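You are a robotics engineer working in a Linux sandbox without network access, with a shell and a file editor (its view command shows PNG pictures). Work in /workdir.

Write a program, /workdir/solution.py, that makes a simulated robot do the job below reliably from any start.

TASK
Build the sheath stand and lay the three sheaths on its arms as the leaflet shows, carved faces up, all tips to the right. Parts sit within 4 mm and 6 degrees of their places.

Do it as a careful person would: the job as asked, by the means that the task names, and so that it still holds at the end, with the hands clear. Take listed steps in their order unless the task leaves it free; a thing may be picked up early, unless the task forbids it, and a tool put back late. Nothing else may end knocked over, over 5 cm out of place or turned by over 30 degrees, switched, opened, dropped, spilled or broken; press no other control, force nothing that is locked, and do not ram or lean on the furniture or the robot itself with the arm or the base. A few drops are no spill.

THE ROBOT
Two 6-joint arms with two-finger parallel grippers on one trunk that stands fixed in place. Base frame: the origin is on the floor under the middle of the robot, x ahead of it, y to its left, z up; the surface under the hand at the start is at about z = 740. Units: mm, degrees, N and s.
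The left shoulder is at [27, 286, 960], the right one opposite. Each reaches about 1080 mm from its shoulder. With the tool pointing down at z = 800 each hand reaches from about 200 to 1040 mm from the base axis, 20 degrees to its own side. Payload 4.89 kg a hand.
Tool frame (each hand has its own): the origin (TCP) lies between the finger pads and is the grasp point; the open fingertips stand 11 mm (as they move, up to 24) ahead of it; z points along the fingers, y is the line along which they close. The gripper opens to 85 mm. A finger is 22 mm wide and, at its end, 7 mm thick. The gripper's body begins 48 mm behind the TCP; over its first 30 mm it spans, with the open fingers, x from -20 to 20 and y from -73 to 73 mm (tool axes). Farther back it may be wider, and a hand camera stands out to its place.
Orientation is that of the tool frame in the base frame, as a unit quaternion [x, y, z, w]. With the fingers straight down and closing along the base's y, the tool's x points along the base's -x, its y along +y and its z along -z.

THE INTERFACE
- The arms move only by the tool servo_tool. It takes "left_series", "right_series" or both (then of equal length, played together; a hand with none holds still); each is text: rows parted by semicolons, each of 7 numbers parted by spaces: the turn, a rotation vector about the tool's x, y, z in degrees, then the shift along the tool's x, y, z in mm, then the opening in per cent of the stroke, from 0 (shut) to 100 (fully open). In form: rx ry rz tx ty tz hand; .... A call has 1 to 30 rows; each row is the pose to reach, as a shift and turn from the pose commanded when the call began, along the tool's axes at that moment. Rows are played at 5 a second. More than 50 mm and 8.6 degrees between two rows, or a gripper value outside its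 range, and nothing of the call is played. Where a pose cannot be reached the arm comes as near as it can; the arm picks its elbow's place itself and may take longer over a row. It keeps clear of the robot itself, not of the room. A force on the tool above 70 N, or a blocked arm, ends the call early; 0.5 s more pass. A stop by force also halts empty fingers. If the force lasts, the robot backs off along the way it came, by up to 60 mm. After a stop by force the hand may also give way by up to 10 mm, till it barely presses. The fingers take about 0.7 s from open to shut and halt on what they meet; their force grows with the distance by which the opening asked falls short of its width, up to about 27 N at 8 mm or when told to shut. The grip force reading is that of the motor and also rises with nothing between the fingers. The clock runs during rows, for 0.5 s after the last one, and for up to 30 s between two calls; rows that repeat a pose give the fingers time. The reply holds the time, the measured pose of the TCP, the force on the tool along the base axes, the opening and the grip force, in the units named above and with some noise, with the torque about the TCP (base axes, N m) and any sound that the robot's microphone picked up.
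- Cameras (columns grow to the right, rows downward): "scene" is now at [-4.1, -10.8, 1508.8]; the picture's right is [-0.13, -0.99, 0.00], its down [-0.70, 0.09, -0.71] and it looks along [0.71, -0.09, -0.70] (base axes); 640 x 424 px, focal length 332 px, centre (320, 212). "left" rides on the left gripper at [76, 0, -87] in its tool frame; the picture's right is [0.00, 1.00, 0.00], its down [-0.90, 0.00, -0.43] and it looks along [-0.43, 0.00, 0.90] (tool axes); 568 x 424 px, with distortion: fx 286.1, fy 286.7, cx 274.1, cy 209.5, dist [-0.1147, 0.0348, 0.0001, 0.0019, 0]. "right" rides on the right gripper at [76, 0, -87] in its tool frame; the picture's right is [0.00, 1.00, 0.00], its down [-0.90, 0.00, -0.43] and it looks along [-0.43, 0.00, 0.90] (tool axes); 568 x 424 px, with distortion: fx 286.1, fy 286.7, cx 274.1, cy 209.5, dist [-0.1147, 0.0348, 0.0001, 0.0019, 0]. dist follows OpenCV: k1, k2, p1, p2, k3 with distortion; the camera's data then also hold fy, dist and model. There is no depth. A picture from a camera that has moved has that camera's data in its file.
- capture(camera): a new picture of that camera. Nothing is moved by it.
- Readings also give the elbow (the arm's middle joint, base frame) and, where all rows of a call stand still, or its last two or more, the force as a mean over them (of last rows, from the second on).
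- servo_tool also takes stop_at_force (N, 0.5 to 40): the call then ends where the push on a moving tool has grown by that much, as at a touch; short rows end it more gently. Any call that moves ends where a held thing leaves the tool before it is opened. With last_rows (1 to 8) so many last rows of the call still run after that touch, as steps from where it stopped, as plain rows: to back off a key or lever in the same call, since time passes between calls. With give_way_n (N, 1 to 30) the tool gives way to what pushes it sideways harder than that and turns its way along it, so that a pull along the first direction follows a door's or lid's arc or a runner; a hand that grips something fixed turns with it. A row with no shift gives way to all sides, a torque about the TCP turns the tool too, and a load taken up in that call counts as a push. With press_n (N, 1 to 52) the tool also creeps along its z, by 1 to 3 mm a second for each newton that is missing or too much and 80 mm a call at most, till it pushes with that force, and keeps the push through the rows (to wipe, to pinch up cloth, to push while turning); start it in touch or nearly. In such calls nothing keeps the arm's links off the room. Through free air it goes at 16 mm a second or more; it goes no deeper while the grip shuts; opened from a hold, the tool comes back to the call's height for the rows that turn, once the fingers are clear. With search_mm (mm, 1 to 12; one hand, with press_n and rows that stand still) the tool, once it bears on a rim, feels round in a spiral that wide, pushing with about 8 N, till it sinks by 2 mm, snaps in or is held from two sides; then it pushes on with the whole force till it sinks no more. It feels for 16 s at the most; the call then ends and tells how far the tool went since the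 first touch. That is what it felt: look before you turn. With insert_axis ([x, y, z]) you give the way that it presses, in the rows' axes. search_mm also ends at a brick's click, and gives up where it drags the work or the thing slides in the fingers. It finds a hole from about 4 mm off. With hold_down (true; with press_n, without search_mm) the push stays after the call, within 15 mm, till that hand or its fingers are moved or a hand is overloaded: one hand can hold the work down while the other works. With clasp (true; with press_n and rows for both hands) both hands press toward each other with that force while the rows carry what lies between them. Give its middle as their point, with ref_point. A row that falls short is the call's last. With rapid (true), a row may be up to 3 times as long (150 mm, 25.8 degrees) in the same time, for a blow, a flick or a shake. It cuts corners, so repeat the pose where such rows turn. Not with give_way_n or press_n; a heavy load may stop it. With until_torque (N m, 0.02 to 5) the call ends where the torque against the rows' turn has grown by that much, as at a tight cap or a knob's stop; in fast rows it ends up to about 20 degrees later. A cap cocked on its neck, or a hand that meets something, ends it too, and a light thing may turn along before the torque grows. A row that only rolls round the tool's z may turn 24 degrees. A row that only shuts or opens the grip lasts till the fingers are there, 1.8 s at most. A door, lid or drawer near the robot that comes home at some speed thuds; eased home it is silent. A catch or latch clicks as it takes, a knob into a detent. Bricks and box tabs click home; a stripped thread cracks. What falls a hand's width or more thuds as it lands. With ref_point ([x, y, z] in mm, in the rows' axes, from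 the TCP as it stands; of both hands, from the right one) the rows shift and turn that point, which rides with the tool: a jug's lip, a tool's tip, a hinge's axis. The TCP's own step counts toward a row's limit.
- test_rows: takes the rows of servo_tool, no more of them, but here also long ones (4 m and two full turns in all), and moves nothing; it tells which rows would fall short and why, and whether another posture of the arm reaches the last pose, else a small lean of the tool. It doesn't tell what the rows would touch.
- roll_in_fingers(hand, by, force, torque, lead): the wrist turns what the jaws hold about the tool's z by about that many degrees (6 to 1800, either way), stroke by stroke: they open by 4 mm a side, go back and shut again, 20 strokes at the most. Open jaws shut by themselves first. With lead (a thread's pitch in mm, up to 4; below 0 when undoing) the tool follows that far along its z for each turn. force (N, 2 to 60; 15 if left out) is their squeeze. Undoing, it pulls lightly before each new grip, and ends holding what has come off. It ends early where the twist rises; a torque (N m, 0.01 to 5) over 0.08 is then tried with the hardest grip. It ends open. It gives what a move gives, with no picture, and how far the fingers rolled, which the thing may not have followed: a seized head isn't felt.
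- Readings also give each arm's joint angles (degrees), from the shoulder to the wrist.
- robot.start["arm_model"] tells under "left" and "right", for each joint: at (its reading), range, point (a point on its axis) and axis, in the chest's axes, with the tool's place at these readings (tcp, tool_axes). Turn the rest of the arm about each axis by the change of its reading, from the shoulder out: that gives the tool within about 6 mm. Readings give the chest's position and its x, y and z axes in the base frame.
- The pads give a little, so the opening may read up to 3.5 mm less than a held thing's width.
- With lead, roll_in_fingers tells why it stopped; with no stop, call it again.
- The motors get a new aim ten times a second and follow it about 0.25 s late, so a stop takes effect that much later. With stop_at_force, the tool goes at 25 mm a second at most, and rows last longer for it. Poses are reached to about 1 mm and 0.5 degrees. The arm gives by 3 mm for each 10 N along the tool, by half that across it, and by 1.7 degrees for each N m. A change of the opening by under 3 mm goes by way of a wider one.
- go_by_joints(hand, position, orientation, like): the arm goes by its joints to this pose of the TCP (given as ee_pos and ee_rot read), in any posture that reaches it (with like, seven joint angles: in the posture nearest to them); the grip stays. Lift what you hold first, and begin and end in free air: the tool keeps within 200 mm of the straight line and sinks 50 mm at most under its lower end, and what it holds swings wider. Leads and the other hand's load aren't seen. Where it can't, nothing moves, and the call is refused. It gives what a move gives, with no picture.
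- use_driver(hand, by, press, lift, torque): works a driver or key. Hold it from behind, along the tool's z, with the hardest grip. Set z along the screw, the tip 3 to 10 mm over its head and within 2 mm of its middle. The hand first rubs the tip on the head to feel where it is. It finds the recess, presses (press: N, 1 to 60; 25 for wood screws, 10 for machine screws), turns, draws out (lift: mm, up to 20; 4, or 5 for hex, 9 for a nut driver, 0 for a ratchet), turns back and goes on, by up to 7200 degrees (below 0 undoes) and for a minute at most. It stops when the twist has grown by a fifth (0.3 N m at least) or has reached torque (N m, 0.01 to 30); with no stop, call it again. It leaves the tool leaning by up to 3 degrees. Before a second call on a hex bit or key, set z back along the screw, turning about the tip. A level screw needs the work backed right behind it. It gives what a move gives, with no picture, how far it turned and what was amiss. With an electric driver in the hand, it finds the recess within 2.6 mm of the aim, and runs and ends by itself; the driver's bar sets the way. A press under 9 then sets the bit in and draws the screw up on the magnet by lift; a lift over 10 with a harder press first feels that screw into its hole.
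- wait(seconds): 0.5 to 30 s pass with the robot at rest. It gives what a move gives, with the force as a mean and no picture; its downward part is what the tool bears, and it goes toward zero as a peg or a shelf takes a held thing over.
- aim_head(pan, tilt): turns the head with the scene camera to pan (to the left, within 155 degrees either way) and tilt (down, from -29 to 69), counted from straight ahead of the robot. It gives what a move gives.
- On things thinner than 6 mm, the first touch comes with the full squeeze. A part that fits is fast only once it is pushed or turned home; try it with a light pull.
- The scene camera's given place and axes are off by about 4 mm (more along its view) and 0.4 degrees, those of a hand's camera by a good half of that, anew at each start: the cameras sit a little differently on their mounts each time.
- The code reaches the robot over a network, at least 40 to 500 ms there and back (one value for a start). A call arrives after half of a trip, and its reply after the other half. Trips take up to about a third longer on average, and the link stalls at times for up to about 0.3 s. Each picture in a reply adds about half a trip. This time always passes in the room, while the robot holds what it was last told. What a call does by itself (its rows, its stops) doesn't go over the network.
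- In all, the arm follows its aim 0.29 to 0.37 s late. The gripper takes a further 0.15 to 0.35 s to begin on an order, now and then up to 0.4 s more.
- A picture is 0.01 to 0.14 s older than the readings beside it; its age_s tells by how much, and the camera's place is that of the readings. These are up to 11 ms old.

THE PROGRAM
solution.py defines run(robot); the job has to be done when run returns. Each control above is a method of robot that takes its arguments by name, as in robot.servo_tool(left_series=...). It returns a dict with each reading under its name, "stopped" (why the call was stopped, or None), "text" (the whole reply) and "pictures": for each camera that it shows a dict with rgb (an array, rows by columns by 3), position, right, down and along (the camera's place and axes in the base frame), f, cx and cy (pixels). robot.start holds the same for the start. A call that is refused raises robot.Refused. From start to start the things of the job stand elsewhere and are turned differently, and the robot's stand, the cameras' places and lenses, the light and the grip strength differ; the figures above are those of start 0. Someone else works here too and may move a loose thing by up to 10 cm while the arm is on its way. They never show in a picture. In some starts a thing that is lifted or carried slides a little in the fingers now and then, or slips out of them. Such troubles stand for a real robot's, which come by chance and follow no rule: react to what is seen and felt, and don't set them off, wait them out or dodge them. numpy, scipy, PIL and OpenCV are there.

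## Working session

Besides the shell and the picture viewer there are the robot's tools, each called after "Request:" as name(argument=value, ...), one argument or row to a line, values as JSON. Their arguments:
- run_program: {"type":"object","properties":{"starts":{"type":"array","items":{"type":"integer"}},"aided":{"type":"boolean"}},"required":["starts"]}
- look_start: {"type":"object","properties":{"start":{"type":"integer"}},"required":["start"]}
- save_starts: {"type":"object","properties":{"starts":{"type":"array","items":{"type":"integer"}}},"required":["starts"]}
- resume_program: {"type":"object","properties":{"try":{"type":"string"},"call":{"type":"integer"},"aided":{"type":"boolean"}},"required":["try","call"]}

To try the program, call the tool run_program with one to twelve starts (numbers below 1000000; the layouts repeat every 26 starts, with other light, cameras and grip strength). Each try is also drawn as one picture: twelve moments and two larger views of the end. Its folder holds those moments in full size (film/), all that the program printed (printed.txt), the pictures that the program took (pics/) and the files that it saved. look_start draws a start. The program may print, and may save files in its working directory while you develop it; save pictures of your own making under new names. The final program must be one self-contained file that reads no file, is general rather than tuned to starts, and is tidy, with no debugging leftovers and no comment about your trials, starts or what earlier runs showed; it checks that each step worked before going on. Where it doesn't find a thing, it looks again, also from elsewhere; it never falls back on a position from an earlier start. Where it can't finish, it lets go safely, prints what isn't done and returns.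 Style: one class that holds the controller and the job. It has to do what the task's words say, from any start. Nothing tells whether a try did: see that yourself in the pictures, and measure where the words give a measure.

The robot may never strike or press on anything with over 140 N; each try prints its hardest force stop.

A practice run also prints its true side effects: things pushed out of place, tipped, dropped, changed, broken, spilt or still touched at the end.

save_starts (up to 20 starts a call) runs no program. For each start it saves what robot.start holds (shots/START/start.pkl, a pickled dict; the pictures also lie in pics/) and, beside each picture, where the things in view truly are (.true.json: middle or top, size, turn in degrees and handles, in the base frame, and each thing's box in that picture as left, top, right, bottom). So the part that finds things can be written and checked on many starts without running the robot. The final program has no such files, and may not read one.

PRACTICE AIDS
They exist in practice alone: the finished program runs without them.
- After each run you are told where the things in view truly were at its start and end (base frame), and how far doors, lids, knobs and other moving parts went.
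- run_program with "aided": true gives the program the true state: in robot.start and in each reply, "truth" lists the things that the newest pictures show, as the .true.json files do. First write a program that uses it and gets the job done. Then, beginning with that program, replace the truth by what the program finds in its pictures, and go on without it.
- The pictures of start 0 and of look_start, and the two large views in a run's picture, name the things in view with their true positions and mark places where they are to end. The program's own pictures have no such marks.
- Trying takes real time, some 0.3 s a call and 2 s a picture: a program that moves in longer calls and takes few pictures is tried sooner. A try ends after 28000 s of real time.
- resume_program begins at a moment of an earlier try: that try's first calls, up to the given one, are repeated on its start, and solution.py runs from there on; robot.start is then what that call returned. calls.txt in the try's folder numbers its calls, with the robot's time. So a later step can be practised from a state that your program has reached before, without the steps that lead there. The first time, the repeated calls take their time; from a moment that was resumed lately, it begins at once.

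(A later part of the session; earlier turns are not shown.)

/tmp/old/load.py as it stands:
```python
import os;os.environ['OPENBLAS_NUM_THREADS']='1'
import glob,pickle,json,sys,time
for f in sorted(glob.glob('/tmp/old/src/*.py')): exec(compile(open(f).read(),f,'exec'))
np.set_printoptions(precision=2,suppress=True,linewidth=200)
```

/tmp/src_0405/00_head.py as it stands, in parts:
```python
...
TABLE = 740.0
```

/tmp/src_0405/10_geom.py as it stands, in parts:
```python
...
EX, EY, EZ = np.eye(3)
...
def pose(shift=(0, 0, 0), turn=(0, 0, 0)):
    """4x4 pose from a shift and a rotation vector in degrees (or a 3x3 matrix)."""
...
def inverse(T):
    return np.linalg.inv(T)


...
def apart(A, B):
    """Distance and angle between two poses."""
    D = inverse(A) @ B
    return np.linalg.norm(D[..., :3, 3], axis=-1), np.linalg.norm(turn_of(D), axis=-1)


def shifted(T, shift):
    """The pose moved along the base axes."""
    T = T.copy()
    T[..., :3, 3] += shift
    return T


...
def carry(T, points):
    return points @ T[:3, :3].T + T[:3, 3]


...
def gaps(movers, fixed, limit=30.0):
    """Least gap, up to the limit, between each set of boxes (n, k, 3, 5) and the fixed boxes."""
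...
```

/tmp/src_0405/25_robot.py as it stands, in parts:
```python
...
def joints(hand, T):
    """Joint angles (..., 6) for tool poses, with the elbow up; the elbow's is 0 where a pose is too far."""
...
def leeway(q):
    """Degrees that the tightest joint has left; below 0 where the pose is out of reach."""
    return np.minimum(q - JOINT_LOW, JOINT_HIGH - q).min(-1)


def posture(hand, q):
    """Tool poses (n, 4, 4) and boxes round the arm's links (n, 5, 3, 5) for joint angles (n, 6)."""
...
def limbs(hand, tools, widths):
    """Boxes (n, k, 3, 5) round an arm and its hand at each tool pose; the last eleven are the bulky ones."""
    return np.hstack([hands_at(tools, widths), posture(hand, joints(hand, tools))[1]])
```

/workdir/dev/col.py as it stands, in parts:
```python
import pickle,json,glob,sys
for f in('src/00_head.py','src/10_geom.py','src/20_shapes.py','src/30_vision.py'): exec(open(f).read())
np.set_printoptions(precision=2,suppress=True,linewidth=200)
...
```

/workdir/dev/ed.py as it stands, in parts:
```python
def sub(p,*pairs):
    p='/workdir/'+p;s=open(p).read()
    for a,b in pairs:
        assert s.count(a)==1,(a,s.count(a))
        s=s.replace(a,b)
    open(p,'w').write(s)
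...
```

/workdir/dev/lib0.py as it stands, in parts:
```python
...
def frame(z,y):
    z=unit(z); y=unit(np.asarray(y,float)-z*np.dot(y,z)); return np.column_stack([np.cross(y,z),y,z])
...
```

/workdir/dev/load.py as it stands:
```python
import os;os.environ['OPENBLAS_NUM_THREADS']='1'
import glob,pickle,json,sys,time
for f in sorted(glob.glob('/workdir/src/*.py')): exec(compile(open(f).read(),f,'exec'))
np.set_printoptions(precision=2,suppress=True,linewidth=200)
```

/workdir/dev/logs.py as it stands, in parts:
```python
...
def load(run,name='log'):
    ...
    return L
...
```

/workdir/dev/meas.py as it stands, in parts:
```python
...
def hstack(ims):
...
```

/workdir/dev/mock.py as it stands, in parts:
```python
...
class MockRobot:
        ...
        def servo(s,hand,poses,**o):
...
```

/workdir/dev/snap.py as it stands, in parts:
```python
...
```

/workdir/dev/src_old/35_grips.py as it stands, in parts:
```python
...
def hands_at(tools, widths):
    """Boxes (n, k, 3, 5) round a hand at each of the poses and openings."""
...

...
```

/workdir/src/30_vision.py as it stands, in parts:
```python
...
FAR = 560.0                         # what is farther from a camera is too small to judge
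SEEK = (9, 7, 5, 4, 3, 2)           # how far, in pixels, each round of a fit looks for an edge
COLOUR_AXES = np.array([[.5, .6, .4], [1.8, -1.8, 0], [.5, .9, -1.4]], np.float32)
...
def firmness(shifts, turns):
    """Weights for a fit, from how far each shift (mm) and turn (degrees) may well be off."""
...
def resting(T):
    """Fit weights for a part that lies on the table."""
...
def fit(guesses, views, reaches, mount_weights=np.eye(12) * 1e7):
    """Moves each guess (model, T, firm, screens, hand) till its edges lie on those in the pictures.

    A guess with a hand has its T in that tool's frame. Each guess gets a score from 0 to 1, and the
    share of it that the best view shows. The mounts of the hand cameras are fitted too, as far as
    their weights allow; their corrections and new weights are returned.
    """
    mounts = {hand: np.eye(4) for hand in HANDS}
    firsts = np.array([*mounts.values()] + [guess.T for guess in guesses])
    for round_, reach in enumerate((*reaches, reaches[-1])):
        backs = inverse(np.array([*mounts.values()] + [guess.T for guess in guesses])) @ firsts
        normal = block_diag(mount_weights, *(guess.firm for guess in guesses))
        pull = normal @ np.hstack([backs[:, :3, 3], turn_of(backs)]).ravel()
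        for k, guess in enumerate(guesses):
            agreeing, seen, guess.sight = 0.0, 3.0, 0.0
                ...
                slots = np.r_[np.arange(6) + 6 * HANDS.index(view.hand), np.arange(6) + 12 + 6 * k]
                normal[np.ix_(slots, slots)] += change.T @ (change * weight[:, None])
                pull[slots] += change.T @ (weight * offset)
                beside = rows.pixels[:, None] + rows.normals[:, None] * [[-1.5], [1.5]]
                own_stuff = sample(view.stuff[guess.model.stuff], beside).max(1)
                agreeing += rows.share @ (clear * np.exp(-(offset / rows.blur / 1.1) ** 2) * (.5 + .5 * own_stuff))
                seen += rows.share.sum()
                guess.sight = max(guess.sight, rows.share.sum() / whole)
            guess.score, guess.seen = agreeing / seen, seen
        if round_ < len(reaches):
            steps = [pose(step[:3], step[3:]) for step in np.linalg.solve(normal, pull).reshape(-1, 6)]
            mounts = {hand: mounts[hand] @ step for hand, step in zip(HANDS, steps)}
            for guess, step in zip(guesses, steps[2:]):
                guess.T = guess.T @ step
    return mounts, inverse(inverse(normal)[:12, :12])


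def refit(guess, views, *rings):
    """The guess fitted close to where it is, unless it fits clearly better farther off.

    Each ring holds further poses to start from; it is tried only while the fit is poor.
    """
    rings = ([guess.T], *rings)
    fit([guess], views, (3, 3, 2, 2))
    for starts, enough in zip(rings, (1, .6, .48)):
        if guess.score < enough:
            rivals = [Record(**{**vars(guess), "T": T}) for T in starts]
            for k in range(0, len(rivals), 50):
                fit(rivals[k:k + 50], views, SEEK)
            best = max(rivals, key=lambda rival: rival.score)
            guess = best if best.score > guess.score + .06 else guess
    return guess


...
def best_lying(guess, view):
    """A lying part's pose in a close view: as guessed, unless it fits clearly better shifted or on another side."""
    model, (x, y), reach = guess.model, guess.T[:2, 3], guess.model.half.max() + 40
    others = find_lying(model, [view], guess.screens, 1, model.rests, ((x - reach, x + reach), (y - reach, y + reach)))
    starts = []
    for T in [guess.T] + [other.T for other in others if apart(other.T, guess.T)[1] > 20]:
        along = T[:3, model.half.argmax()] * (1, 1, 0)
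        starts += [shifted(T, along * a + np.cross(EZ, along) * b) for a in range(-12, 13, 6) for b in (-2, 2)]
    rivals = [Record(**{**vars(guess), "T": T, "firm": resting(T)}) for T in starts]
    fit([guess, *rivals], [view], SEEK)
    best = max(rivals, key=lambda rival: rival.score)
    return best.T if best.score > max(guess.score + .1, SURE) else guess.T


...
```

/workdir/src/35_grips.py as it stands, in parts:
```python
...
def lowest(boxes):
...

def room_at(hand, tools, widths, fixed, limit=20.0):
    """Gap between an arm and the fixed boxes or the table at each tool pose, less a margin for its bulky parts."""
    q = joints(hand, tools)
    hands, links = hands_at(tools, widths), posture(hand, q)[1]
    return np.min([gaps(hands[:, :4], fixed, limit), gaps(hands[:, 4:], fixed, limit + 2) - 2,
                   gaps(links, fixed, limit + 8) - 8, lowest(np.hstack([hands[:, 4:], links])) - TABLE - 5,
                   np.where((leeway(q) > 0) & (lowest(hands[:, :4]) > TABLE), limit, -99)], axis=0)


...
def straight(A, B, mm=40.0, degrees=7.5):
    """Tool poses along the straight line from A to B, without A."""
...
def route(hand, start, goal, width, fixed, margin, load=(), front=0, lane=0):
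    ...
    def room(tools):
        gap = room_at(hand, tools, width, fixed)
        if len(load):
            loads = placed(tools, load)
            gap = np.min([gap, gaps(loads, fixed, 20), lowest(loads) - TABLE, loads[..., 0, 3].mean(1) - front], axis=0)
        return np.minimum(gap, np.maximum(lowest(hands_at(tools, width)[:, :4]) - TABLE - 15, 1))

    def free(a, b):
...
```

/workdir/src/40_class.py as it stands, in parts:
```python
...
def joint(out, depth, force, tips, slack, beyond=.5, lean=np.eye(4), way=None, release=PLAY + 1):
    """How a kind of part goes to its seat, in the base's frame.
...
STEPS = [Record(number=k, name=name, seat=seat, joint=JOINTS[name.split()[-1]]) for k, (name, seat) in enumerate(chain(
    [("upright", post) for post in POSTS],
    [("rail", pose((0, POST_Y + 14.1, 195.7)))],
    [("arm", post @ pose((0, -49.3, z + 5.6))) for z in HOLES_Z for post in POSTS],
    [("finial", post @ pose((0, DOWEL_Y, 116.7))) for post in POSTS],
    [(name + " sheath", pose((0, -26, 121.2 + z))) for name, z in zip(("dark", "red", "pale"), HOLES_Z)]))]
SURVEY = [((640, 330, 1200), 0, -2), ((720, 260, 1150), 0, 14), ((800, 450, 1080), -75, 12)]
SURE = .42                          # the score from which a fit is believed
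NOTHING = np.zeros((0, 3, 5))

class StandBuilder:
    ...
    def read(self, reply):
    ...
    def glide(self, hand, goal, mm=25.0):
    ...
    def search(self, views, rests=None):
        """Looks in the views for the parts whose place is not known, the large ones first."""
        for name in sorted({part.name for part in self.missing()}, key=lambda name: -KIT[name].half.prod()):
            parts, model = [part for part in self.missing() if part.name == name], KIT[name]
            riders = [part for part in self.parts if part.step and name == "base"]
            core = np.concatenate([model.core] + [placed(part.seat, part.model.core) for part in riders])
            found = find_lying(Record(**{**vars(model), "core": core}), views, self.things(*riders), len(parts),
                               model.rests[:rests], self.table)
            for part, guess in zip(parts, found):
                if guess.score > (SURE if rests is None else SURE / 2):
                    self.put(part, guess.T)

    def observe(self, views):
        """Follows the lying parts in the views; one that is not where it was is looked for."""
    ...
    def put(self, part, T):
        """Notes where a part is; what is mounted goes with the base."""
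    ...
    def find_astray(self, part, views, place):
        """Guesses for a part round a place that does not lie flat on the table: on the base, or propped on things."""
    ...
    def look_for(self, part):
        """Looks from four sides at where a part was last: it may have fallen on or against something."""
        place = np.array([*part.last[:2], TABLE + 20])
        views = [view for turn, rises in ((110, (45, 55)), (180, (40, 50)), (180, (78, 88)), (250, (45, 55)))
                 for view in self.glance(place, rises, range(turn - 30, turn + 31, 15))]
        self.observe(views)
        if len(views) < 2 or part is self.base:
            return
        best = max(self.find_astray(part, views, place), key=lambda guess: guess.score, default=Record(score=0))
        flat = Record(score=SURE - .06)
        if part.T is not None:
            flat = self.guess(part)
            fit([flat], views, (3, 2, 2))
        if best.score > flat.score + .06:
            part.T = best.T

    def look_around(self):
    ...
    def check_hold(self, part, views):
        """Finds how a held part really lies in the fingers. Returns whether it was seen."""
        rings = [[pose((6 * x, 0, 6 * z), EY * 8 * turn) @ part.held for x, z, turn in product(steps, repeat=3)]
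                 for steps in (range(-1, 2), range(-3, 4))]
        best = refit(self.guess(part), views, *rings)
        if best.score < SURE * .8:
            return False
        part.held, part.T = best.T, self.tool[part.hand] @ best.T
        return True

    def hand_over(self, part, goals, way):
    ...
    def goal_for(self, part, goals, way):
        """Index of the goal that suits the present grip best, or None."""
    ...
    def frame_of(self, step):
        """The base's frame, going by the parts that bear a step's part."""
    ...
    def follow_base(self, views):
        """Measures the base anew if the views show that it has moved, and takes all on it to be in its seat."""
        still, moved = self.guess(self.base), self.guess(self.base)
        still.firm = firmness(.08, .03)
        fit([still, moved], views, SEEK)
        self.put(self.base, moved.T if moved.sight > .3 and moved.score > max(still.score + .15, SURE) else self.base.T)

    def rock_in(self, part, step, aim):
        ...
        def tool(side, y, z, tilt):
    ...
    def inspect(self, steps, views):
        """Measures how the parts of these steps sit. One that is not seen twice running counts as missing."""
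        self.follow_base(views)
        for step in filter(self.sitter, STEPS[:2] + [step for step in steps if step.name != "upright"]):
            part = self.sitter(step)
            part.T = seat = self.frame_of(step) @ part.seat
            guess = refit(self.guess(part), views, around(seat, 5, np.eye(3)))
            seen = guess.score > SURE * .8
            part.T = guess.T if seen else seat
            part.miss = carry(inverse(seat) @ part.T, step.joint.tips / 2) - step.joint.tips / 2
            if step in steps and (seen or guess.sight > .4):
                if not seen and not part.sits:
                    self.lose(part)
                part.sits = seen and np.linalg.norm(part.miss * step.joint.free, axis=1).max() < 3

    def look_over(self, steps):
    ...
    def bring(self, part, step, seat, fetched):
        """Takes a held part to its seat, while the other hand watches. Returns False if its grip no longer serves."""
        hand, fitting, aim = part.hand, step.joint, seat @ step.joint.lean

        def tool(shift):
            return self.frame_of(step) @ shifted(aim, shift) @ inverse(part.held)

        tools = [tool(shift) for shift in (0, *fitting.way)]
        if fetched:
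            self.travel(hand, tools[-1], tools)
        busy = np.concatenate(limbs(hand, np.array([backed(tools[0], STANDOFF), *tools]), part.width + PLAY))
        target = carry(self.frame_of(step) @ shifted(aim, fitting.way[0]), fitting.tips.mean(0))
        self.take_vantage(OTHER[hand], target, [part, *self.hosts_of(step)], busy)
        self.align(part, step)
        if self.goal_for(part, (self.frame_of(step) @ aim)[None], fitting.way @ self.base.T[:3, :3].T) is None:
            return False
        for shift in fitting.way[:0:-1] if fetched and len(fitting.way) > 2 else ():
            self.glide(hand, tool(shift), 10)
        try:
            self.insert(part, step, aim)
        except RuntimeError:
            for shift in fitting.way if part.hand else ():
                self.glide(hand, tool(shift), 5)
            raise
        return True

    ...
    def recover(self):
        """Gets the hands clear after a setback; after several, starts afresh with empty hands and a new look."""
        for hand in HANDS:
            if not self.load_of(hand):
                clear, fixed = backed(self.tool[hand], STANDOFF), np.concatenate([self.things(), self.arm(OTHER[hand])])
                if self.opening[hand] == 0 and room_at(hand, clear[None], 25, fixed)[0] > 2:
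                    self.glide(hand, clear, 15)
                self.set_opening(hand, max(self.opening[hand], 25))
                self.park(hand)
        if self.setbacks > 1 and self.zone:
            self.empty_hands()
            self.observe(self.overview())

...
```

```bash
cd /workdir; ls runs/023_start122 runs/023_start122/film; cat dev/sum.py dev/slips.py; tail -15 runs/023_start122/printed.txt | cut -c1-200; tail -15 runs/023_start108/printed.txt | cut -c1-200; grep -h "left the tool" runs/023*/printed.txt | cut -c1-300
```

```text
runs/023_start122:
calls.txt
film
film.png
log.pkl
marks.pkl
pics
printed.txt
solution.py

runs/023_start122/film:
00_0s.png
01_64s.png
02_89s.png
03_132s.png
04_185s.png
05_239s.png
06_337s.png
07_422s.png
08_585s.png
09_832s.png
10_928s.png
11_1030s.png
"""python3 dev/sum.py RUN : troubles and true end errors of each start of a run"""
import sys,glob,re
for d in sorted(glob.glob(f'/workdir/runs/{sys.argv[1]}_*'),key=lambda d:int(d.split('start')[1])):
    t=open(d+'/printed.txt').read();L=t.splitlines()
    tries=[len(re.findall(r'push [12]\d\.\d went \d\.\d STOP',s)) for s in t.split('MOUNT ')[1:] if s.split()[0] in('arm','upright','finial')]
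    print('==',d.split('/')[-1],L[-1][:80],'| retries',''.join(str(k) if k<10 else f'({k})' for k in tries),'rocks',t.count('rocked'))
    for l in L:
        if re.match(r'(!!!|   LOST|   FOUND|   FALLEN|   NUDGE|   SHIFT|DROP|Traceback|\w*Error)',l) or re.match(r' +hold False| +carved (False|None)',l) or re.match(r'      [a-z ]+ False',l): print('    ',l[:int(sys.argv[2]) if len(sys.argv)>2 else 170])
        m=re.match(r' +hold True (\S+) moved \[(.*?)\] \[(.*?)\]',l)
        if m and (max(abs(float(x)) for x in m[2].split())>4 or max(abs(float(x)) for x in m[3].split())>5): print('    ',l.strip())
import sys,glob,re
import numpy as np
tot={}
for d in sorted(sum([glob.glob(f'/workdir/runs/{r}_*') for r in sys.argv[1:]],[])):
    out=[];name=None
    for l in open(d+'/printed.txt'):
        m=re.match(r'  close (\w+) ([a-z ]+) \[(\d+)s',l)
        if m: name=m[2].split()[-1];t0=int(m[3]);out.append(name[0]);first=True;tot.setdefault(name,[0,0,0])[0]+=1
        m=re.match(r' +hold True (\S+) moved \[(.*?)\] \[(.*?)\]',l)
        if m:
            v=np.array(m[2].split(),float);w=np.array(m[3].split(),float)
            if np.linalg.norm(v)>3.5 or np.linalg.norm(w[:2] if name=='finial' else w)>5: out.append(f'<{np.linalg.norm(v):.0f}mm{np.linalg.norm(w):.0f}d>');tot[name][1]+=1
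        m=re.match(r'!!! \[(\d+)s.*slipped.*\[(.*?)\]',l)
        if m: out.append(f'!SLIP{int(m[1])-t0}{"L" if "pick" in m[2] else "T"}!');tot[name][2]+=1
        if l.startswith('DROP'): out.append('x')
    print(d.split('/')[-1],''.join(out))
print(tot)
      upright True [ 1.33 -0.55 -0.02] [ 0.06 -0.03  0.26]
      upright True [ 0.45 -0.21 -0.  ] [ 0.02  0.02 -0.18]
      rail True [-0.13  1.68 -1.1  -0.13  1.73 -1.16] [1.05 0.05 0.21]
      arm True [ 0.57 -0.11  0.05] [0.68 0.1  0.26]
      arm True [-0.38  0.16  0.16] [ 1.61 -0.24  0.21]
      arm True [ 0.18  0.37 -0.11] [1.68 0.62 0.78]
      arm True [ 0.18 -1.31 -0.38] [ 0.73  0.22 -0.77]
      arm True [-0.42  0.4  -0.23] [2.22 0.32 1.01]
      arm True [-0.08 -0.51 -0.34] [ 2.13 -0.06  1.18]
      finial True [-0.48  0.05 -0.36] [-0.33  0.25  0.26]
      finial True [ 0.14  0.1  -0.31] [-0.24  0.2  -0.11]
      dark sheath True [-1.07  0.4  -0.23 -1.07  0.11 -0.  ] [ 0.97 -0.17 -0.09]
      red sheath True [-0.84  0.12 -0.26 -0.85 -0.49 -0.04] [ 1.23 -0.17 -0.32]
      pale sheath True [-0.33 -0.4  -0.25 -0.34 -1.58 -0.05] [ 1.73 -0.17 -0.73]
The stand is built.
      upright True [-0.23 -0.06 -0.01] [-0.02  0.04  0.35]
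      upright True [ 0.18 -0.55 -0.  ] [-0.07  0.01  0.29]
      rail True [-0.15  0.93 -1.66 -0.15  0.76 -1.23] [ 0.64 -0.33 -0.26]
      arm True [ 1.38  0.2  -0.23] [ 0.62 -0.21 -1.09]
      arm True [-0.07  1.33 -0.37] [ 2.    0.66 -0.86]
      arm True [-0.15  0.63 -2.54] [ 0.46  0.05 -0.26]
      arm True [-0.7   0.01 -0.37] [ 2.39 -0.19  0.59]
      arm True [ 0.31 -1.52 -3.88] [ 1.02 -0.25  1.27]
      arm True [-0.84  1.11 -0.73] [1.5  1.49 0.16]
      finial True [-0.35 -0.44 -0.19] [-0.   -0.35  0.41]
      finial True [-0.12 -0.18 -0.17] [ 0.3  -0.34  0.34]
      dark sheath True [-0.15 -0.6  -0.07 -0.16  0.66  0.02] [-0.37 -0.08  0.78]
      red sheath True [-0.31  0.7  -0.08 -0.31  0.91 -0.09] [0.91 0.   0.  ]
      pale sheath True [-0.25 -0.39 -0.18 -0.25 -0.52  0.01] [ 0.54 -0.15 -0.24]
The stand is built.
!!! in recover [411s c169 v53 cpu261] the left arm did not get there: stopped in row 1 (left hand): the held thing left the tool; the commanded pose is now the measured one ['recover', 'glide', 'follow']
```

```bash
cd /workdir; cat > dev/ends.py <<'E'
"""python3 dev/ends.py RUN... : true end errors (aided runs), from the truth beside the last pictures"""
exec(open('/workdir/dev/logs.py').read())
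for d in sorted(sum([glob.glob(f'/workdir/runs/{r}_*') for r in sys.argv[1:]],[])):
    L=load(d.split('/')[-1]);T=[t for e in L[-2:] for t in e['truth'] or []]
    B=[t for t in T if t['name']=='stand base']
    if not B: print(d,'no truth');continue
    base=pose(B[0]['centre'],EZ*B[0]['yaw']);out=[]
    for s in STEPS:
        c=[t for t in T if s.name.split()[0] in t['name'].split()]
        if not c: out.append('   ?   ');continue
        P=np.array([carry(inverse(base),np.array(t['centre'],float))-s.seat[:3,3] for t in c]);k=np.linalg.norm(P,axis=1).argmin()
        n=np.linalg.norm(P[k]);out.append(f"{n:.1f}/{c[k]['tilt']:.0f}"+(str(P[k].round(1)) if n>2.2 else ''))
    print(d.split('/')[-1],' '.join(out))
E
python3 dev/ends.py 017 018 020 021 022
```

```text
017_start27 1.1/0 0.9/0 1.6/0 1.6/2 2.1/2 1.6/2 1.7/2 1.6/2 1.7/2 1.3/0 0.8/0 1.5/2 0.9/2 1.4/2
017_start29 1.4/0 1.0/0 1.0/0 1.6/2 1.6/2 2.3/2[ 1.   1.3 -1.6] 1.9/2 2.3/2[ 1.   1.3 -1.6] 1.9/2 1.6/0 1.0/0 2.4/2[1.  2.  0.8] 1.3/2 1.3/2
017_start31 197.7/90[ -97.  -131.7 -111. ] 301.1/90[-247.  -131.7 -111. ] 474.1/0[-341.6 -263.3 -196.7] 175.0/0[  78.3 -140.7  -68.6] 155.0/0[  11.2 -138.6  -68.6] 203.0/0[  78.3 -140.7 -123.6] 186.0/0[  11.2 -138.6 -123.6] 240.5/0[  78.3 -140.7 -178.6] 226.3/0[  11.2 -138.6 -178.6] 298.2/0[-190.3   56.  -222.7] 410.5/0[-340.3   56.  -222.7] 479.8/0[469.3  61.6 -78.2] 289.0/0[ 253.4  -39.6 -133.2] 395.7/0[ 347.3  -23.5 -188.2]
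017_start33 0.6/0 0.6/0 0.8/0 1.9/2 2.7/2[ 1.4  1.6 -1.6] 1.6/2 2.7/2[ 1.4  1.6 -1.6] 1.9/2 1.8/2 0.8/0 0.9/0 1.4/2 0.9/2 0.9/2
017_start34 0.9/0 0.6/0 0.4/0 1.9/2 2.2/2 1.9/2 2.3/2[ 0.4  1.6 -1.6] 1.9/2 2.7/2[ 1.4  1.6 -1.6] 0.8/0 0.9/0 1.4/2 0.9/2 0.9/2
017_start36 0.6/0 0.6/0 0.4/0 1.8/2 2.0/2 1.8/2 1.7/2 2.2/2 1.7/2 0.5/0 0.5/0 1.9/2 0.9/2 2.6/2[-1.5 -2.   0.8]
017_start37 0.6/0 0.6/0 0.4/0 1.8/2 1.3/2 1.8/2 1.3/2 1.8/2 1.3/2 0.5/0 149.7/0[-149.7    0.3    0.3] 431.7/0[424.4  -9.4 -78.2] 244.9/0[ 201.9  -38.5 -133.2] 360.7/0[ 292.9  -94.1 -188.2]
017_start38 355.8/90[ 312.8  128.1 -111. ] 235.0/90[ 162.8  128.1 -111. ] 456.7/0[ 409.6   46.4 -196.7] 217.0/0[ 96.5 181.9 -68.6] 195.8/0[ 74.8 167.4 -68.6] 240.1/0[  96.5  181.9 -123.6] 221.1/0[  74.8  167.4 -123.6] 272.6/0[  96.5  181.9 -178.6] 256.0/0[  74.8  167.4 -178.6] 474.1/0[ 398.6 -127.6 -222.7] 357.3/0[ 248.6 -127.6 -222.7] 501.6/0[-458.5  187.7  -78.2] 275.3/0[-211.8  114.9 -133.2] 406.9/0[-249.7  260.4 -188.2]
017_start42 0.6/0 0.4/0 0.9/0 1.6/2 1.9/2 1.8/2 1.9/2 1.6/2 1.9/2 0.9/0 0.8/0 1.1/2 1.1/2 1.1/2
017_start46 0.5/0 0.4/0 0.9/0 1.4/2 1.9/2 1.2/2 2.1/2 1.6/2 55.6/2[  0.8   1.8 -55.6] 254.8/0[ -89.9   85.2 -222.7] 338.3/0[-239.9   85.2 -222.7] 374.8/0[359.5 -71.9 -78.2] 246.9/0[ 193.   -77.1 -133.2] 350.5/0[ 292.7  -41.9 -188.2]
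017_start47 1.4/0 0.6/0 0.4/0 2.3/2[ 0.6  1.6 -1.6] 1.6/2 2.3/2[-0.4  1.6 -1.6] 1.6/2 2.3/2[-0.4  1.6 -1.6] 1.9/2 0.5/0 0.5/0 0.9/2 0.9/2 1.4/2
017_start51 0.0/0 1.0/0 0.3/0 1.6/2 2.3/2[ 1.   1.3 -1.6] 1.6/2 2.3/2[ 1.   1.3 -1.6] 1.9/2 1.9/2 1.0/0 0.3/0 1.6/2 1.3/2 1.3/2
018_start52 0.0/0 1.0/0 221.0/90[ -28.    80.9 -203.7] 208.4/0[  59.  -187.7  -68.6] 197.1/0[ -20.  -183.7  -68.6] 232.4/0[  59.  -187.7 -123.6] 222.3/0[ -20.  -183.7 -123.6] 265.7/0[  59.  -187.7 -178.6] 257.0/0[ -20.  -183.7 -178.6] 247.4/0[-107.    13.  -222.7] 340.3/0[-257.    13.  -222.7] 473.6/0[467.  -11.  -78.2] 259.7/0[ 204.   -90.  -133.2] 351.9/0[ 280.  -100.  -188.2]
018_start53 0.2/0 0.3/0 0.7/0 2.1/2 1.7/2 2.1/2 1.7/2 11.7/178[ -0.2   1.3 -11.6] 1.8/2 255.3/0[  30.3  121.  -222.7] 280.3/0[-119.7  121.  -222.7] 412.8/0[404.5 -26.1 -78.2] 264.2/0[ 207.9  -93.9 -133.2] 358.6/0[ 290.5  -93.6 -188.2]
018_start54 0.7/0 149.4/0[-149.4    0.4    0. ] 674.6/0[-504.3 -402.6 -196.7] 190.1/0[ -41.9 -172.3  -68.6] 157.0/0[ -36.4 -136.5  -68.6] 216.1/0[ -41.9 -172.3 -123.6] 187.7/0[ -36.4 -136.5 -123.6] 251.7/0[ -41.9 -172.3 -178.6] 227.7/0[ -36.4 -136.5 -178.6] 335.3/0[-236.7  -82.6 -222.7] 453.8/0[-386.7  -82.6 -222.7] 317.6/0[264.1 158.1 -78.2] 235.9/0[ 180.5  -73.1 -133.2] 296.2/0[ 224.4   44.2 -188.2]
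018_start55 0.5/0 0.8/0 0.8/0 1.6/2 1.6/2 1.0/2 1.5/2 1.0/2 2.2/2[-1.5 -0.5 -1.6] 261.0/0[  69.1 -117.3 -222.7] 264.4/0[ -80.9 -117.3 -222.7] 500.3/0[ 469.7 -153.7  -78.2] 260.8/0[ 214.1  -66.6 -133.2] 366.1/0[ 278.7 -144.7 -188.2]
018_start56 0.0/0 0.0/0 0.3/0 0.7/2 1.4/2 1.2/2 1.4/2 1.6/2 1.4/2 0.3/0 150.0/0[-150.     0.     0.3] 482.7/0[472.   64.  -78.2] 278.1/0[ 235.   -66.  -133.2] 366.2/0[ 310.    51.  -188.2]
018_start57 1.2/0 0.5/0 0.4/0 1.7/2 1.7/2 1.9/2 1.8/2 2.2/2[-0.4  1.5 -1.6] 1.8/2 1.0/0 0.6/0 1.6/2 1.1/2 0.9/2
018_start58 0.6/0 0.6/0 0.4/0 1.8/2 1.2/2 1.1/2 1.2/2 0.9/2 1.6/2 1.0/0 150.7/0[-150.7   -0.7    0.3] 365.5/0[356.2 -24.2 -78.2] 453.1/0[ 425.2  -82.4 -133.2] 306.4/0[ 235.6  -54.1 -188.2]
018_start59 0.6/0 149.4/0[-149.4    0.3    0. ] 668.0/0[-285.7 -570.9 -196.7] 178.3/0[ -20.9 -163.3  -68.6] 107.8/0[ 83.    5.3 -68.6] 205.9/0[ -20.9 -163.3 -123.6] 149.0/0[  83.     5.3 -123.6] 242.9/0[ -20.9 -163.3 -178.6] 197.0/0[  83.     5.3 -178.6] 479.2/0[-228.8 -357.3 -222.7] 566.4/0[-378.8 -357.3 -222.7] 325.5/0[148.2 279.1 -78.2] 211.5/0[ -42.8  158.6 -133.2] 275.9/0[  49.4  195.7 -188.2]
020_start27 234.0/90[-169.4 -117.3 -111. ] 357.9/90[-319.4 -117.3 -111. ] 496.4/0[-455.2  -21.8 -196.7] 168.1/0[ -11.5 -153.   -68.6] 214.8/0[ -20.9 -202.5  -68.6] 197.1/0[ -11.5 -153.  -123.6] 238.2/0[ -20.9 -202.5 -123.6] 235.5/0[ -11.5 -153.  -178.6] 270.8/0[ -20.9 -202.5 -178.6] 390.5/0[-341.3  -60.9 -179.7] 526.7/0[-491.3  -60.9 -179.7] 423.1/0[ 388.2 -148.9  -78.2] 295.4/0[ 184.2 -188.6 -133.2] 382.2/0[ 265.9 -199.9 -188.2]
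020_start36 311.9/90[ 181.2  228.3 -111. ] 255.7/90[  31.2  228.3 -111. ] 251.1/0[ 107.1  113.5 -196.7] 202.8/0[-98.9 163.2 -68.6] 284.3/0[-84.1 262.7 -68.6] 227.4/0[ -98.9  163.2 -123.6] 302.3/0[ -84.1  262.7 -123.6] 261.4/0[ -98.9  163.2 -178.6] 328.6/0[ -84.1  262.7 -178.6] 572.2/0[ 276.7  468.3 -177.7] 516.6/0[ 126.7  468.3 -177.7] 490.5/0[-453.3 -170.5  -78.2] 301.3/0[-268.6   29.6 -133.2] 412.8/0[-366.4  -27.9 -188.2]
020_start53 234.0/90[-169.4 -117.3 -111. ] 357.9/90[-319.4 -117.3 -111. ] 496.4/0[-455.2  -21.8 -196.7] 168.1/0[ -11.5 -153.   -68.6] 214.8/0[ -20.9 -202.5  -68.6] 197.1/0[ -11.5 -153.  -123.6] 238.2/0[ -20.9 -202.5 -123.6] 235.5/0[ -11.5 -153.  -178.6] 270.8/0[ -20.9 -202.5 -178.6] 390.3/0[-342.5  -58.4 -177.7] 526.9/0[-492.5  -58.4 -177.7] 423.1/0[ 388.2 -148.9  -78.2] 295.4/0[ 184.2 -188.6 -133.2] 382.2/0[ 265.9 -199.9 -188.2]
020_start56 229.5/90[-144. -140. -111.] 344.0/90[-294. -140. -111.] 501.2/0[-420.  -190.1 -196.7] 130.1/0[ 66.  -88.7 -68.6] 140.1/0[-84.  -88.7 -68.6] 165.8/0[  66.   -88.7 -123.6] 173.8/0[ -84.   -88.7 -123.6] 210.1/0[  66.   -88.7 -178.6] 216.4/0[ -84.   -88.7 -178.6] 132.8/0[ -30.  -116.    57.3] 221.7/0[-180.  -116.    57.3] 482.7/0[472.   64.  -78.2] 278.1/0[ 235.   -66.  -133.2] 366.2/0[ 310.    51.  -188.2]
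021_start27 234.0/90[-169.4 -117.3 -111. ] 357.9/90[-319.4 -117.3 -111. ] 496.4/0[-455.2  -21.8 -196.7] 168.1/0[ -11.5 -153.   -68.6] 214.8/0[ -20.9 -202.5  -68.6] 197.1/0[ -11.5 -153.  -123.6] 238.2/0[ -20.9 -202.5 -123.6] 235.5/0[ -11.5 -153.  -178.6] 270.8/0[ -20.9 -202.5 -178.6] 394.3/0[-347.   -59.  -177.7] 506.1/0[-403.9  208.3 -222.7] 423.1/0[ 388.2 -148.9  -78.2] 295.4/0[ 184.2 -188.6 -133.2] 382.2/0[ 265.9 -199.9 -188.2]
021_start53 234.0/90[-169.4 -117.3 -111. ] 357.9/90[-319.4 -117.3 -111. ] 496.4/0[-455.2  -21.8 -196.7] 168.1/0[ -11.5 -153.   -68.6] 214.8/0[ -20.9 -202.5  -68.6] 197.1/0[ -11.5 -153.  -123.6] 238.2/0[ -20.9 -202.5 -123.6] 235.5/0[ -11.5 -153.  -178.6] 270.8/0[ -20.9 -202.5 -178.6] 390.0/0[-341.6  -61.9 -177.7] 506.1/0[-403.9  208.3 -222.7] 423.1/0[ 388.2 -148.9  -78.2] 295.4/0[ 184.2 -188.6 -133.2] 382.2/0[ 265.9 -199.9 -188.2]
021_start56 229.5/90[-144. -140. -111.] 344.0/90[-294. -140. -111.] 501.2/0[-420.  -190.1 -196.7] 130.1/0[ 66.  -88.7 -68.6] 140.1/0[-84.  -88.7 -68.6] 165.8/0[  66.   -88.7 -123.6] 173.8/0[ -84.   -88.7 -123.6] 210.1/0[  66.   -88.7 -178.6] 216.4/0[ -84.   -88.7 -178.6] 250.0/0[  68.    91.  -222.7] 254.2/0[ -82.    91.  -222.7] 482.7/0[472.   64.  -78.2] 278.1/0[ 235.   -66.  -133.2] 366.2/0[ 310.    51.  -188.2]
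022_start25 203.4/90[-124. -117. -111.] 317.9/90[-274. -117. -111.] 424.6/0[-376.    13.9 -196.7] 174.4/0[ -34.  -156.7  -68.6] 132.1/0[ -22.  -110.7  -68.6] 202.5/0[ -34.  -156.7 -123.6] 167.4/0[ -22.  -110.7 -123.6] 240.0/0[ -34.  -156.7 -178.6] 211.3/0[ -22.  -110.7 -178.6] 245.7/0[ -44.    94.  -222.7] 252.7/0[ -62.   102.  -222.7] 504.1/0[498.    6.  -78.2] 217.5/0[ 171.    18.  -133.2] 340.1/0[ 275.   -68.  -188.2]
022_start6 321.6/90[ 250.4  168.4 -111. ] 225.3/90[ 100.4  168.4 -111. ] 511.1/0[ 404.4  242.7 -196.7] 221.3/0[ 71.5 197.9 -68.6] 223.7/0[-78.5 197.9 -68.6] 244.0/0[  71.5  197.9 -123.6] 246.2/0[ -78.5  197.9 -123.6] 276.0/0[  71.5  197.9 -178.6] 277.9/0[ -78.5  197.9 -178.6] 451.4/0[ 383.   -86.2 -222.7] 333.7/0[ 233.   -86.2 -222.7] 496.5/0[-475.4  119.8  -78.2] 295.0/0[-217.   149.  -133.2] 437.7/0[-359.4  164.2 -188.2]
```

```bash
cd /workdir; grep -n -A14 "MOUNT arm \[-75.*17[0-9]" runs/023_start108/printed.txt | cut -c1-200 | head -40; grep -n -A12 "MOUNT pale" runs/023_start108/printed.txt | cut -c1-200
```

```text
100:MOUNT arm [-75.  -21.3 175.6] [480s c244 v70 cpu169]
101-  close left arm [491s c247 v71 cpu172] grip [  0.   -18.16  16.83] [ 0.    0.34 -0.94] [-1.  0.  0.] 0.61/1.0 0.46/1.0 0.49/1.0 0.51/1.0 0.54/1.0 0.60/1.0
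102-     width 9.9 want 10 F [1.3, -1.1, -0.4]
103-     hold True 0.55 moved [-0.02  0.22 -0.36] [0.29 0.02 0.  ]
104-   align [519s c258 v73 cpu180] 0.55/0.7 0.76/0.5 part [  0.01 -35.77   2.09] [ 0.18 -0.28 -0.12]
105-     push 24.8 went 24.4 STOP F [-0.4, 0.9, -1.1]
106-     hold True 0.52 moved [ 0.   -0.23 -0.53] [-0.46  0.   -0.03]
107-   align [532s c265 v75 cpu184] 0.52/0.5 0.52/0.3 part [ 1.38 -0.74  0.44] [0.15 0.5  2.71]
108-   inspect [539s c269 v77 cpu186] 0.31/0.8 0.45/0.8 0.60/0.8 0.46/0.7 0.56/0.8 0.34/0.8
109-      arm False [-4.39 -3.41 -5.98] [-0.96 -0.04  5.57]
110-   inspect [558s c275 v79 cpu189] 0.64/0.8
111-      arm True [-0.32 -0.92 -0.66] [ 2.19 -0.38  2.47]
112-MOUNT arm [ 75.  -21.3 175.6] [558s c275 v79 cpu189]
113-  close left arm [581s c278 v80 cpu204] grip [ 0.   30.   14.55] [ 0. -0. -1.] [1. 0. 0.] 0.67/1.0 0.52/1.0 0.52/1.0 0.57/1.0 0.57/1.0 0.66/1.0
114-     width 9.8 want 10 F [0.4, 0.2, -0.5]
178:MOUNT pale sheath [  0.  -26.  184.2] [976s c422 v124 cpu378]
179-     carved True
180-  close right pale sheath [985s c424 v125 cpu385] grip [-22.     0.    14.41] [ 0.  0. -1.] [ 0. -1.  0.] 0.68/0.9 0.47/0.9 0.47/0.9 0.43/0.9 0.45/0.9 0.68/0.9
181-     width 38.0 want 37.1 F [-0.3, -0.3, -0.3]
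182-     hold True 0.52 moved [-0.03  0.    0.12] [ 0.    0.08 -0.  ]
183-  close left pale sheath [1012s c434 v127 cpu389] grip [ 40.   -12.36   0.  ] [0. 1. 0.] [0. 0. 1.] 0.22/0.6 0.26/0.6 0.20/0.5 0.24/0.6 0.34/0.7 0.23/0.6
184-     width 20.2 want 19.0 F [-0.4, -0.2, 0.3]
185-     hold True 0.50 moved [ 0.16 -0.02 -0.  ] [ 0.02 -0.1   0.3 ]
186-   align [1038s c445 v129 cpu399] 0.52/0.5 0.69/0.3 0.72/0.4 part [  1.98 -65.95  29.85] [-17.8   -0.17   1.16]
187-     push 5.5 went 3.6 STOP F [0.8, 0.5, 0.4]
188-     hold True 0.62 moved [ 0.16 -0.12 -0.01] [-0.    0.01 -0.23]
189-   align [1051s c453 v131 cpu400] 0.62/0.9 part [0.19 5.31 5.55] [-17.9    0.4    0.09]
190-   inspect [1056s c457 v133 cpu401] 0.62/0.9
```

```bash
cd /workdir; python3 - <<'E'
exec(open('/workdir/dev/ed.py').read())
V='src/30_vision.py';G='src/35_grips.py'
sub(V,("guess.score, guess.seen = agreeing / seen, seen","guess.score, guess.support = agreeing / seen, agreeing - seen / 4"),
("""    A guess with a hand has its T in that tool's frame. Each guess gets a score from 0 to 1, and the
    share of it that the best view shows. The mounts of the hand cameras are fitted too, as far as
    their weights allow; their corrections and new weights are returned.
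""","""    A guess with a hand has its T in that tool's frame. Each guess gets a score from 0 to 1, its
    support (how many more edge points agree than would by chance) and its sight (the share of it
    that the best view shows). The mounts of the hand cameras are fitted too, as far as their
    weights allow; their corrections and new weights are returned.
"""),
("""def refit(guess, views, *rings):""",'''def moved(guess, T, **changes):
    """A copy of a guess at another pose."""
    return Record(**{**vars(guess), "T": T, **changes})


def righted(guess, views):
    """The pose of a fitted guess, turned half round its z if the small features speak for that."""
    own, rival = moved(guess, guess.T), moved(guess, guess.T @ pose(turn=EZ * 180))
    fit([own, rival], views, (3, 2))
    return rival.T if own.score > SURE and rival.support > own.support + 4 else guess.T


def refit(guess, views, *rings):'''),
("""rivals = [Record(**{**vars(guess), "T": T}) for T in starts]""","rivals = [moved(guess, T) for T in starts]"),
("""rivals = [Record(**{**vars(guess), "T": T, "firm": resting(T)}) for T in starts]""","rivals = [moved(guess, T, firm=resting(T)) for T in starts]"),
("return best.T if best.score > max(guess.score + .1, SURE) else guess.T","return righted(best if best.score > max(guess.score + .1, SURE) else guess, [view])"),
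("""SEEK = (9, 7, 5, 4, 3, 2) ""","""SURE = .42                          # the score from which a fit is believed
SEEK = (9, 7, 5, 4, 3, 2) """))
sub(C,("""SURE = .42                          # the score from which a fit is believed
""",""),
("""                    self.put(part, guess.T)

    def observe""","""                    self.put(part, righted(guess, views))

    def observe"""),
("""        best = max(self.find_astray(part, views, place), key=lambda guess: guess.score, default=Record(score=0))
        flat = Record(score=SURE - .06)
        if part.T is not None:
            flat = self.guess(part)
            fit([flat], views, (3, 2, 2))
        if best.score > flat.score + .06:
            part.T = best.T
""","""        needed = SURE
        if part.T is not None:
            flat = self.guess(part)
            fit([flat], views, (3, 2, 2))
            needed = flat.score + .06
        for guess in self.find_astray(part, views, place) if needed < .76 else ():
            if guess.score > needed:
                part.T, needed = righted(guess, views), guess.score
"""),
("""        part.held, part.T = best.T, self.tool[part.hand] @ best.T
        return True
""","""        part.held = righted(best, views)
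        part.T = self.tool[part.hand] @ part.held
        return True
"""),
("""        still, moved = self.guess(self.base), self.guess(self.base)
        still.firm = firmness(.08, .03)
        fit([still, moved], views, SEEK)
        self.put(self.base, moved.T if moved.sight > .3 and moved.score > max(still.score + .15, SURE) else self.base.T)
""","""        still, free = self.guess(self.base), self.guess(self.base)
        still.firm = firmness(.08, .03)
        fit([still, free], views, SEEK)
        self.put(self.base, free.T if free.sight > .3 and free.score > max(still.score + .15, SURE) else self.base.T)
"""),
("""            part.T = guess.T if seen else seat
""","""            part.T = seat if not seen else righted(guess, views) if steps == [step] else guess.T
"""),
("""                part.sits = seen and np.linalg.norm(part.miss * step.joint.free, axis=1).max() < 3
""","""                part.sits = (seen and np.linalg.norm(part.miss * step.joint.free, axis=1).max() < 3
                             and apart(seat, part.T)[1] < 30)
"""),
("""        if self.goal_for(part, (self.frame_of(step) @ aim)[None], fitting.way @ self.base.T[:3, :3].T) is None:
            return False
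""","""        goal = self.frame_of(step) @ aim
        if apart(goal, part.T)[1] > 90:
            self.glide(hand, shifted(self.tool[hand], goal[:3, :3] @ fitting.way[-1]), 5)
            return False
        if self.goal_for(part, goal[None], fitting.way @ self.base.T[:3, :3].T) is None:
            return False
"""),
("""                    self.glide(hand, clear, 15)
""","""                    self.servo(hand, straight(self.tool[hand], clear, 15))
"""))
sub(G,('''def room_at(hand, tools, widths, fixed, limit=20.0):
    """Gap between an arm and the fixed boxes or the table at each tool pose, less a margin for its bulky parts."""
    q = joints(hand, tools)
    hands, links = hands_at(tools, widths), posture(hand, q)[1]
    return np.min([gaps(hands[:, :4], fixed, limit), gaps(hands[:, 4:], fixed, limit + 2) - 2,
                   gaps(links, fixed, limit + 8) - 8, lowest(np.hstack([hands[:, 4:], links])) - TABLE - 5,
                   np.where((leeway(q) > 0) & (lowest(hands[:, :4]) > TABLE), limit, -99)], axis=0)
''','''def clearance(boxes, fixed, limit=20.0):
    """Gap between each set of limbs and the fixed boxes or the table, less a margin for all but the fingers."""
    return np.min([gaps(boxes[:, :4], fixed, limit), gaps(boxes[:, 4:-5], fixed, limit + 2) - 2,
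                   gaps(boxes[:, -5:], fixed, limit + 8) - 8, lowest(boxes[:, 4:]) - TABLE - 5], axis=0)


def room_at(hand, tools, widths, fixed, limit=20.0):
    """An arm's clearance at each tool pose; far below 0 where that is out of reach or in the table."""
    boxes = limbs(hand, tools, widths)
    possible = (leeway(joints(hand, tools)) > 0) & (lowest(boxes[:, :4]) > TABLE)
    return np.where(possible, clearance(boxes, fixed, limit), -99)
'''),
("""        gap = room_at(hand, tools, width, fixed)
        if len(load):""","""        boxes = limbs(hand, tools, width)
        gap, tips = clearance(boxes, fixed), lowest(boxes[:, :4]) - TABLE
        if len(load):"""),
("""        return np.minimum(gap, np.maximum(lowest(hands_at(tools, width)[:, :4]) - TABLE - 15, 1))
""","""        return np.min([gap, tips, np.maximum(tips - 15, 1)], axis=0)
"""))
E
python3 dev/t.py | tail -3; cat dev/mock.py dev/runmock.py
```

```text
15 True 0.2599506378173828
5 True 0.5637094974517822
1 True 0.7748978137969971
"""Kinematic stand-in for the robot, with perception replaced by the true state."""
def layout(n,rng):
    T={}
    for f in glob.glob(f'/workdir/shots/{n%26}/pics/*.true.json'):
        for t in json.load(open(f))['things']: T[(t['name'],tuple(t['centre']))]=t
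    out=[]
    for t in T.values():
        name=t['name'].replace('stand ','').replace('finished ','').replace('brass ','')
        if name not in KIT: continue
        if name=='upright': P=lying(KIT[name],EX*rng.choice([-1,1]),t['centre'],90-t['yaw'])
        else: P=pose(t['centre'],EZ*t['yaw']);P[2,3]=TABLE-KIT[name].corners[:,2].min()
        out.append([name,P])
    if n>=100:
        done=[]
        for e in sorted(out,key=lambda e:-KIT[e[0]].half.prod()):
            for k in range(3000):
                far=(35 if e[0] in('base','upright') or 'sheath' in e[0] else 60)*(1+k/300)
                spin=rng.uniform(-180,180) if e[0] in('rail','finial') or rng.random()<(.5 if e[0]=='base' else .2) and e[0]!='upright' else rng.uniform(-15,15)+180*(e[0]!='base')*rng.integers(2)
                P=shifted(e[1],rng.uniform(-far,far,3)*(1,1,0));P[:3,:3]=pose(turn=EZ*spin)[:3,:3]@P[:3,:3]
                B=placed(P,KIT[e[0]].boxes);C=corners_of(B).reshape(-1,3)
                if C[:,0].min()>585 and C[:,0].max()<1120 and -660<C[:,1].min() and C[:,1].max()<660 and (not done or gaps(B[None],np.concatenate(done))[0]>14): break
            e[1]=P;done.append(B)
    base=[P for nm,P in out if nm=='base'][0].copy();base[1,3]=np.clip(base[1,3]*.5+rng.uniform(-30,30)*(n>=100),-70,70)
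    C=corners_of(np.concatenate([placed(P,KIT[nm].boxes) for nm,P in out])).reshape(-1,3);base[1,3]=np.clip(base[1,3],C[:,1].max()-640,C[:,1].min()+640)
    B=np.concatenate([placed(P,KIT[nm].boxes) for nm,P in out]);C=corners_of(B).reshape(-1,3)
    near=C[np.abs(C[:,1]-base[1,3])<225]
    return out,pose((max(near[:,0].max()+18,1040,C[:,0].min()+440),base[1,3],TABLE))
class MockRobot:
    class Refused(Exception): pass
    def __init__(s,n):
        d=pickle.load(open(f'/workdir/shots/{n%26}/start.pkl','rb'));s.pic=d['pictures']['left']
        s.T={h:pose(d[h+'_ee_pos'],Rotation.from_quat(d[h+'_ee_rot']).as_matrix()) for h in HANDS};s.w=dict.fromkeys(HANDS,85.);s.t=0;s.calls=0;s.pics=0;s.closing=0
        s.start=s.reply();s.ctl=None;s.trace=[]
    def reply(s):
        r=dict(t=round(s.t,1),stopped=None,text='')
        for h in HANDS: r.update({h+'_ee_pos':s.T[h][:3,3].copy(),h+'_ee_rot':Rotation.from_matrix(s.T[h][:3,:3]).as_quat(),h+'_grip_width':s.w[h],h+'_contact_force':[0,0,0],h+'_wrist_torque':[0,0,0]})
        return r
    def wait(s,seconds): s.t+=seconds;return s.reply()
    def servo_tool(s,**kw):
        s.calls+=1
        for h in HANDS:
            if h+'_series' not in kw: continue
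            rows=np.array([r.split() for r in kw[h+'_series'].split(';')],float);assert len(rows)<=30
            P=[s.T[h]]+[s.T[h]@pose(r[3:6],r[:3]) for r in rows]
            for a,b in zip(P,P[1:]):
                far,turn=apart(a,b);assert far<=50 and turn<=8.6,(far,turn)
                assert leeway(joints(h,b))>-1,joints(h,b)
            s.T[h]=P[-1];w=rows[-1,6]*.85
            if w==0 and s.w[h]>0 and s.ctl.load_of(h) is None: s.w[h]=s.closing
            elif w>0: s.w[h]=w
        s.t+=len(rows)*.2+.8
        return s.reply()
def mocked(cls):
    class M(cls):
        def __init__(s,robot,n):
            super().__init__(robot);robot.ctl=s;s.n=n;s.notes=[];s.rng=np.random.default_rng(n);s.slid=0;s.high=[];s.fails=[]
            c=robot.pic;s.lens=Record(rgb=c['rgb'],fx=c['f'],fy=c['fy'],cx=c['cx'],cy=c['cy'],dist=c['dist'])
        def view(s,hand): s.robot.pics+=1;return None
        global carved
        def carved(*a): return None
        def observe(s,views): pass
        global best_lying
        def best_lying(guess,view): return guess.T
        def check_hold(s,part,views):
            if s.n>=100 and s.rng.random()<.06 and s.slid<4 and part.T[2,3]>770 and gaps(placed(part.T,part.model.boxes)[None],s.things(part))[0]>2:
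                k=min(1,part.model.half.max()/40);s.slid+=1
                part.held=pose((s.rng.uniform(-12,12)*k,0,s.rng.uniform(-2,5)*k),EY*s.rng.uniform(-18,18))@part.held;part.T=s.tool[part.hand]@part.held;s.notes.append('~')
            return 1
        def align(s,part,step): s.robot.pics+=2;s.check_hold(part,None)
        def vantages(s,hand,target,parts,*a):
            t=super().vantages(hand,target,[],*a);return t[s.rng.permutation(min(len(t),40))]
        def travel(s,hand,goal,beyond=()):
            part=s.load_of(hand)
            if part and s.n>=100 and s.rng.random()<.03:
                at=between(s.tool[hand],goal,s.rng.random())[:3,3];part.hand=None
                for k in range(999):
                    up=part.model.rests[s.rng.integers(len(part.model.rests))];P=lying(part.model,up,at+s.rng.normal(0,30+k/3,3),s.rng.uniform(0,360))
                    if gaps(placed(P,part.model.boxes)[None],s.things(part))[0]>6 and P[0,3]>s.zone[0][0]+20: break
                part.T=P;s.notes.append(f'[DROP {P[0,3]:.0f},{P[1,3]:.0f} up{up.astype(int)}]');raise RuntimeError('slip')
            super().travel(hand,goal,beyond)
        def shed(s,part):
            super().shed(part);s.notes.append('[SHED]');part.T=lying(part.model,part.model.rests[0],part.last,0)
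        def nudge(s,part):
            a=part.T;s.robot.closing=0;s.pressed='';super().nudge(part);s.notes.append(s.pressed)
            if part.T is None:
                part.T=pose(part.last,a[:3,:3])
                if a[2,3]>TABLE+28 and (np.abs(carry(inverse(s.base.T),part.T[:3,3]))>s.base.model.half)[:2].any():
                    part.T[2,3]-=28
                    while gaps(placed(part.T,part.model.boxes)[None],placed(s.base.T,s.base.model.core))[0]<0: part.T=shifted(part.T,unit(part.last-a[:3,3])*2)
            s.notes.append(f'[NUDGE {a[:2,3].round()}>{part.T[:2,3].round()}]')
        def push(s,hand,shift,force,mm=1.5):
            if force==3 and shift[2]==-30: super().push(hand,-EZ*8,force);return True
            return super().push(hand,shift,force,mm)
        def shift_stand(s,move,fixed):
            r=super().shift_stand(move,fixed);s.notes.append(f'[SHIFT {move[:2].round()} {r}]');return r
        def servo(s,hand,poses,**o):
            p=s.load_of(hand)
            if 'press_n' in o: s.pressed='P'
            if p and not o and len(poses)>3:
                P=np.array(poses)@p.held;s.high.append([len(P),np.maximum(P[:,2,3]-TABLE,0).sum(),((P[:,0,3]>s.base.T[0,3]-70)&(P[:,2,3]>840)).sum()])
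            return super().servo(hand,poses,**o)
        def advance(s):
            snap=snapshot(s)
            try: super().advance()
            except RuntimeError as e:
                if str(e)!='slip': s.notes.append(f'\n   !!{e} {[f.name for f in traceback.extract_tb(e.__traceback__)][2:]}\n   ');s.fails.append(snap)
                raise
            except Exception: s.notes.append(traceback.format_exc());raise
        def inspect(s,steps,views):
            for st in steps: p=s.sitter(st);p.sits=True;p.T=s.base.T@p.seat
        def close_on(s,hand,part,place,grip,width):
            s.notes.append(('>' if part.hand else ' '+part.name[:3]+':')+hand[0]+(f"{inverse(grip)[:3,:3].T[:,2]@[0,0,0]+(grip@[0,0,12,1])[0]:.0f}" if 'sheath' in part.name else ''))
            s.robot.closing=width-1;return super().close_on(hand,part,place,grip,width)
        def set_down(s,part,goals):
            super().set_down(part,goals);s.notes.append(f'(down {part.T[0,3]:.0f},{part.T[1,3]:.0f}'+(f',{turn_of(part.T)[2]:.0f})' if part is s.base else ')'))
        def slide_base(s,plan):
            super().slide_base(plan);s.notes.append(f'(slid {s.base.T[0,3]:.0f},{s.base.T[1,3]:.0f},{turn_of(s.base.T)[2]:.0f} by {plan.move[2]:.0f} tilt {np.degrees(np.arccos(-plan.grip[2,2])):.0f})')
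        def take_vantage(s,*a):
            r=super().take_vantage(*a)
            if not r: s.notes.append('[NOVIEW]')
            return r
        def survey(s):
            s.overview()
            L,leaflet=layout(s.n,np.random.default_rng(s.n))
            for name,P in L: [p for p in s.parts if p.name==name and p.T is None][0].T=P
            s.room = np.array([box((-8, 8), (-218, 218), (0, 305), leaflet @ pose(turn=EY * 27))])
            s.furnish(leaflet)
    return M
exec(open('/workdir/dev/load.py').read());exec(open('/workdir/dev/mock.py').read());exec(open('/workdir/dev/snap.py').read())
import traceback,io,contextlib
for n in map(int,sys.argv[1:]):
    r=MockRobot(n);b=mocked(StandBuilder)(r,n);t=time.process_time()
    try:
        with contextlib.redirect_stdout(io.StringIO()): b.run()
    except Exception: traceback.print_exc()
    if b.fails: pickle.dump(b.fails,open(f'/tmp/fail{n}.pkl','wb'))
    print(f'== {n}:','FAILED' if b.undone() else 'ok',f'sim {r.t:.0f} cpu {time.process_time()-t:.0f}','rows,height,over',np.sum(b.high,0),''.join(b.notes)[:1500],flush=True)
```

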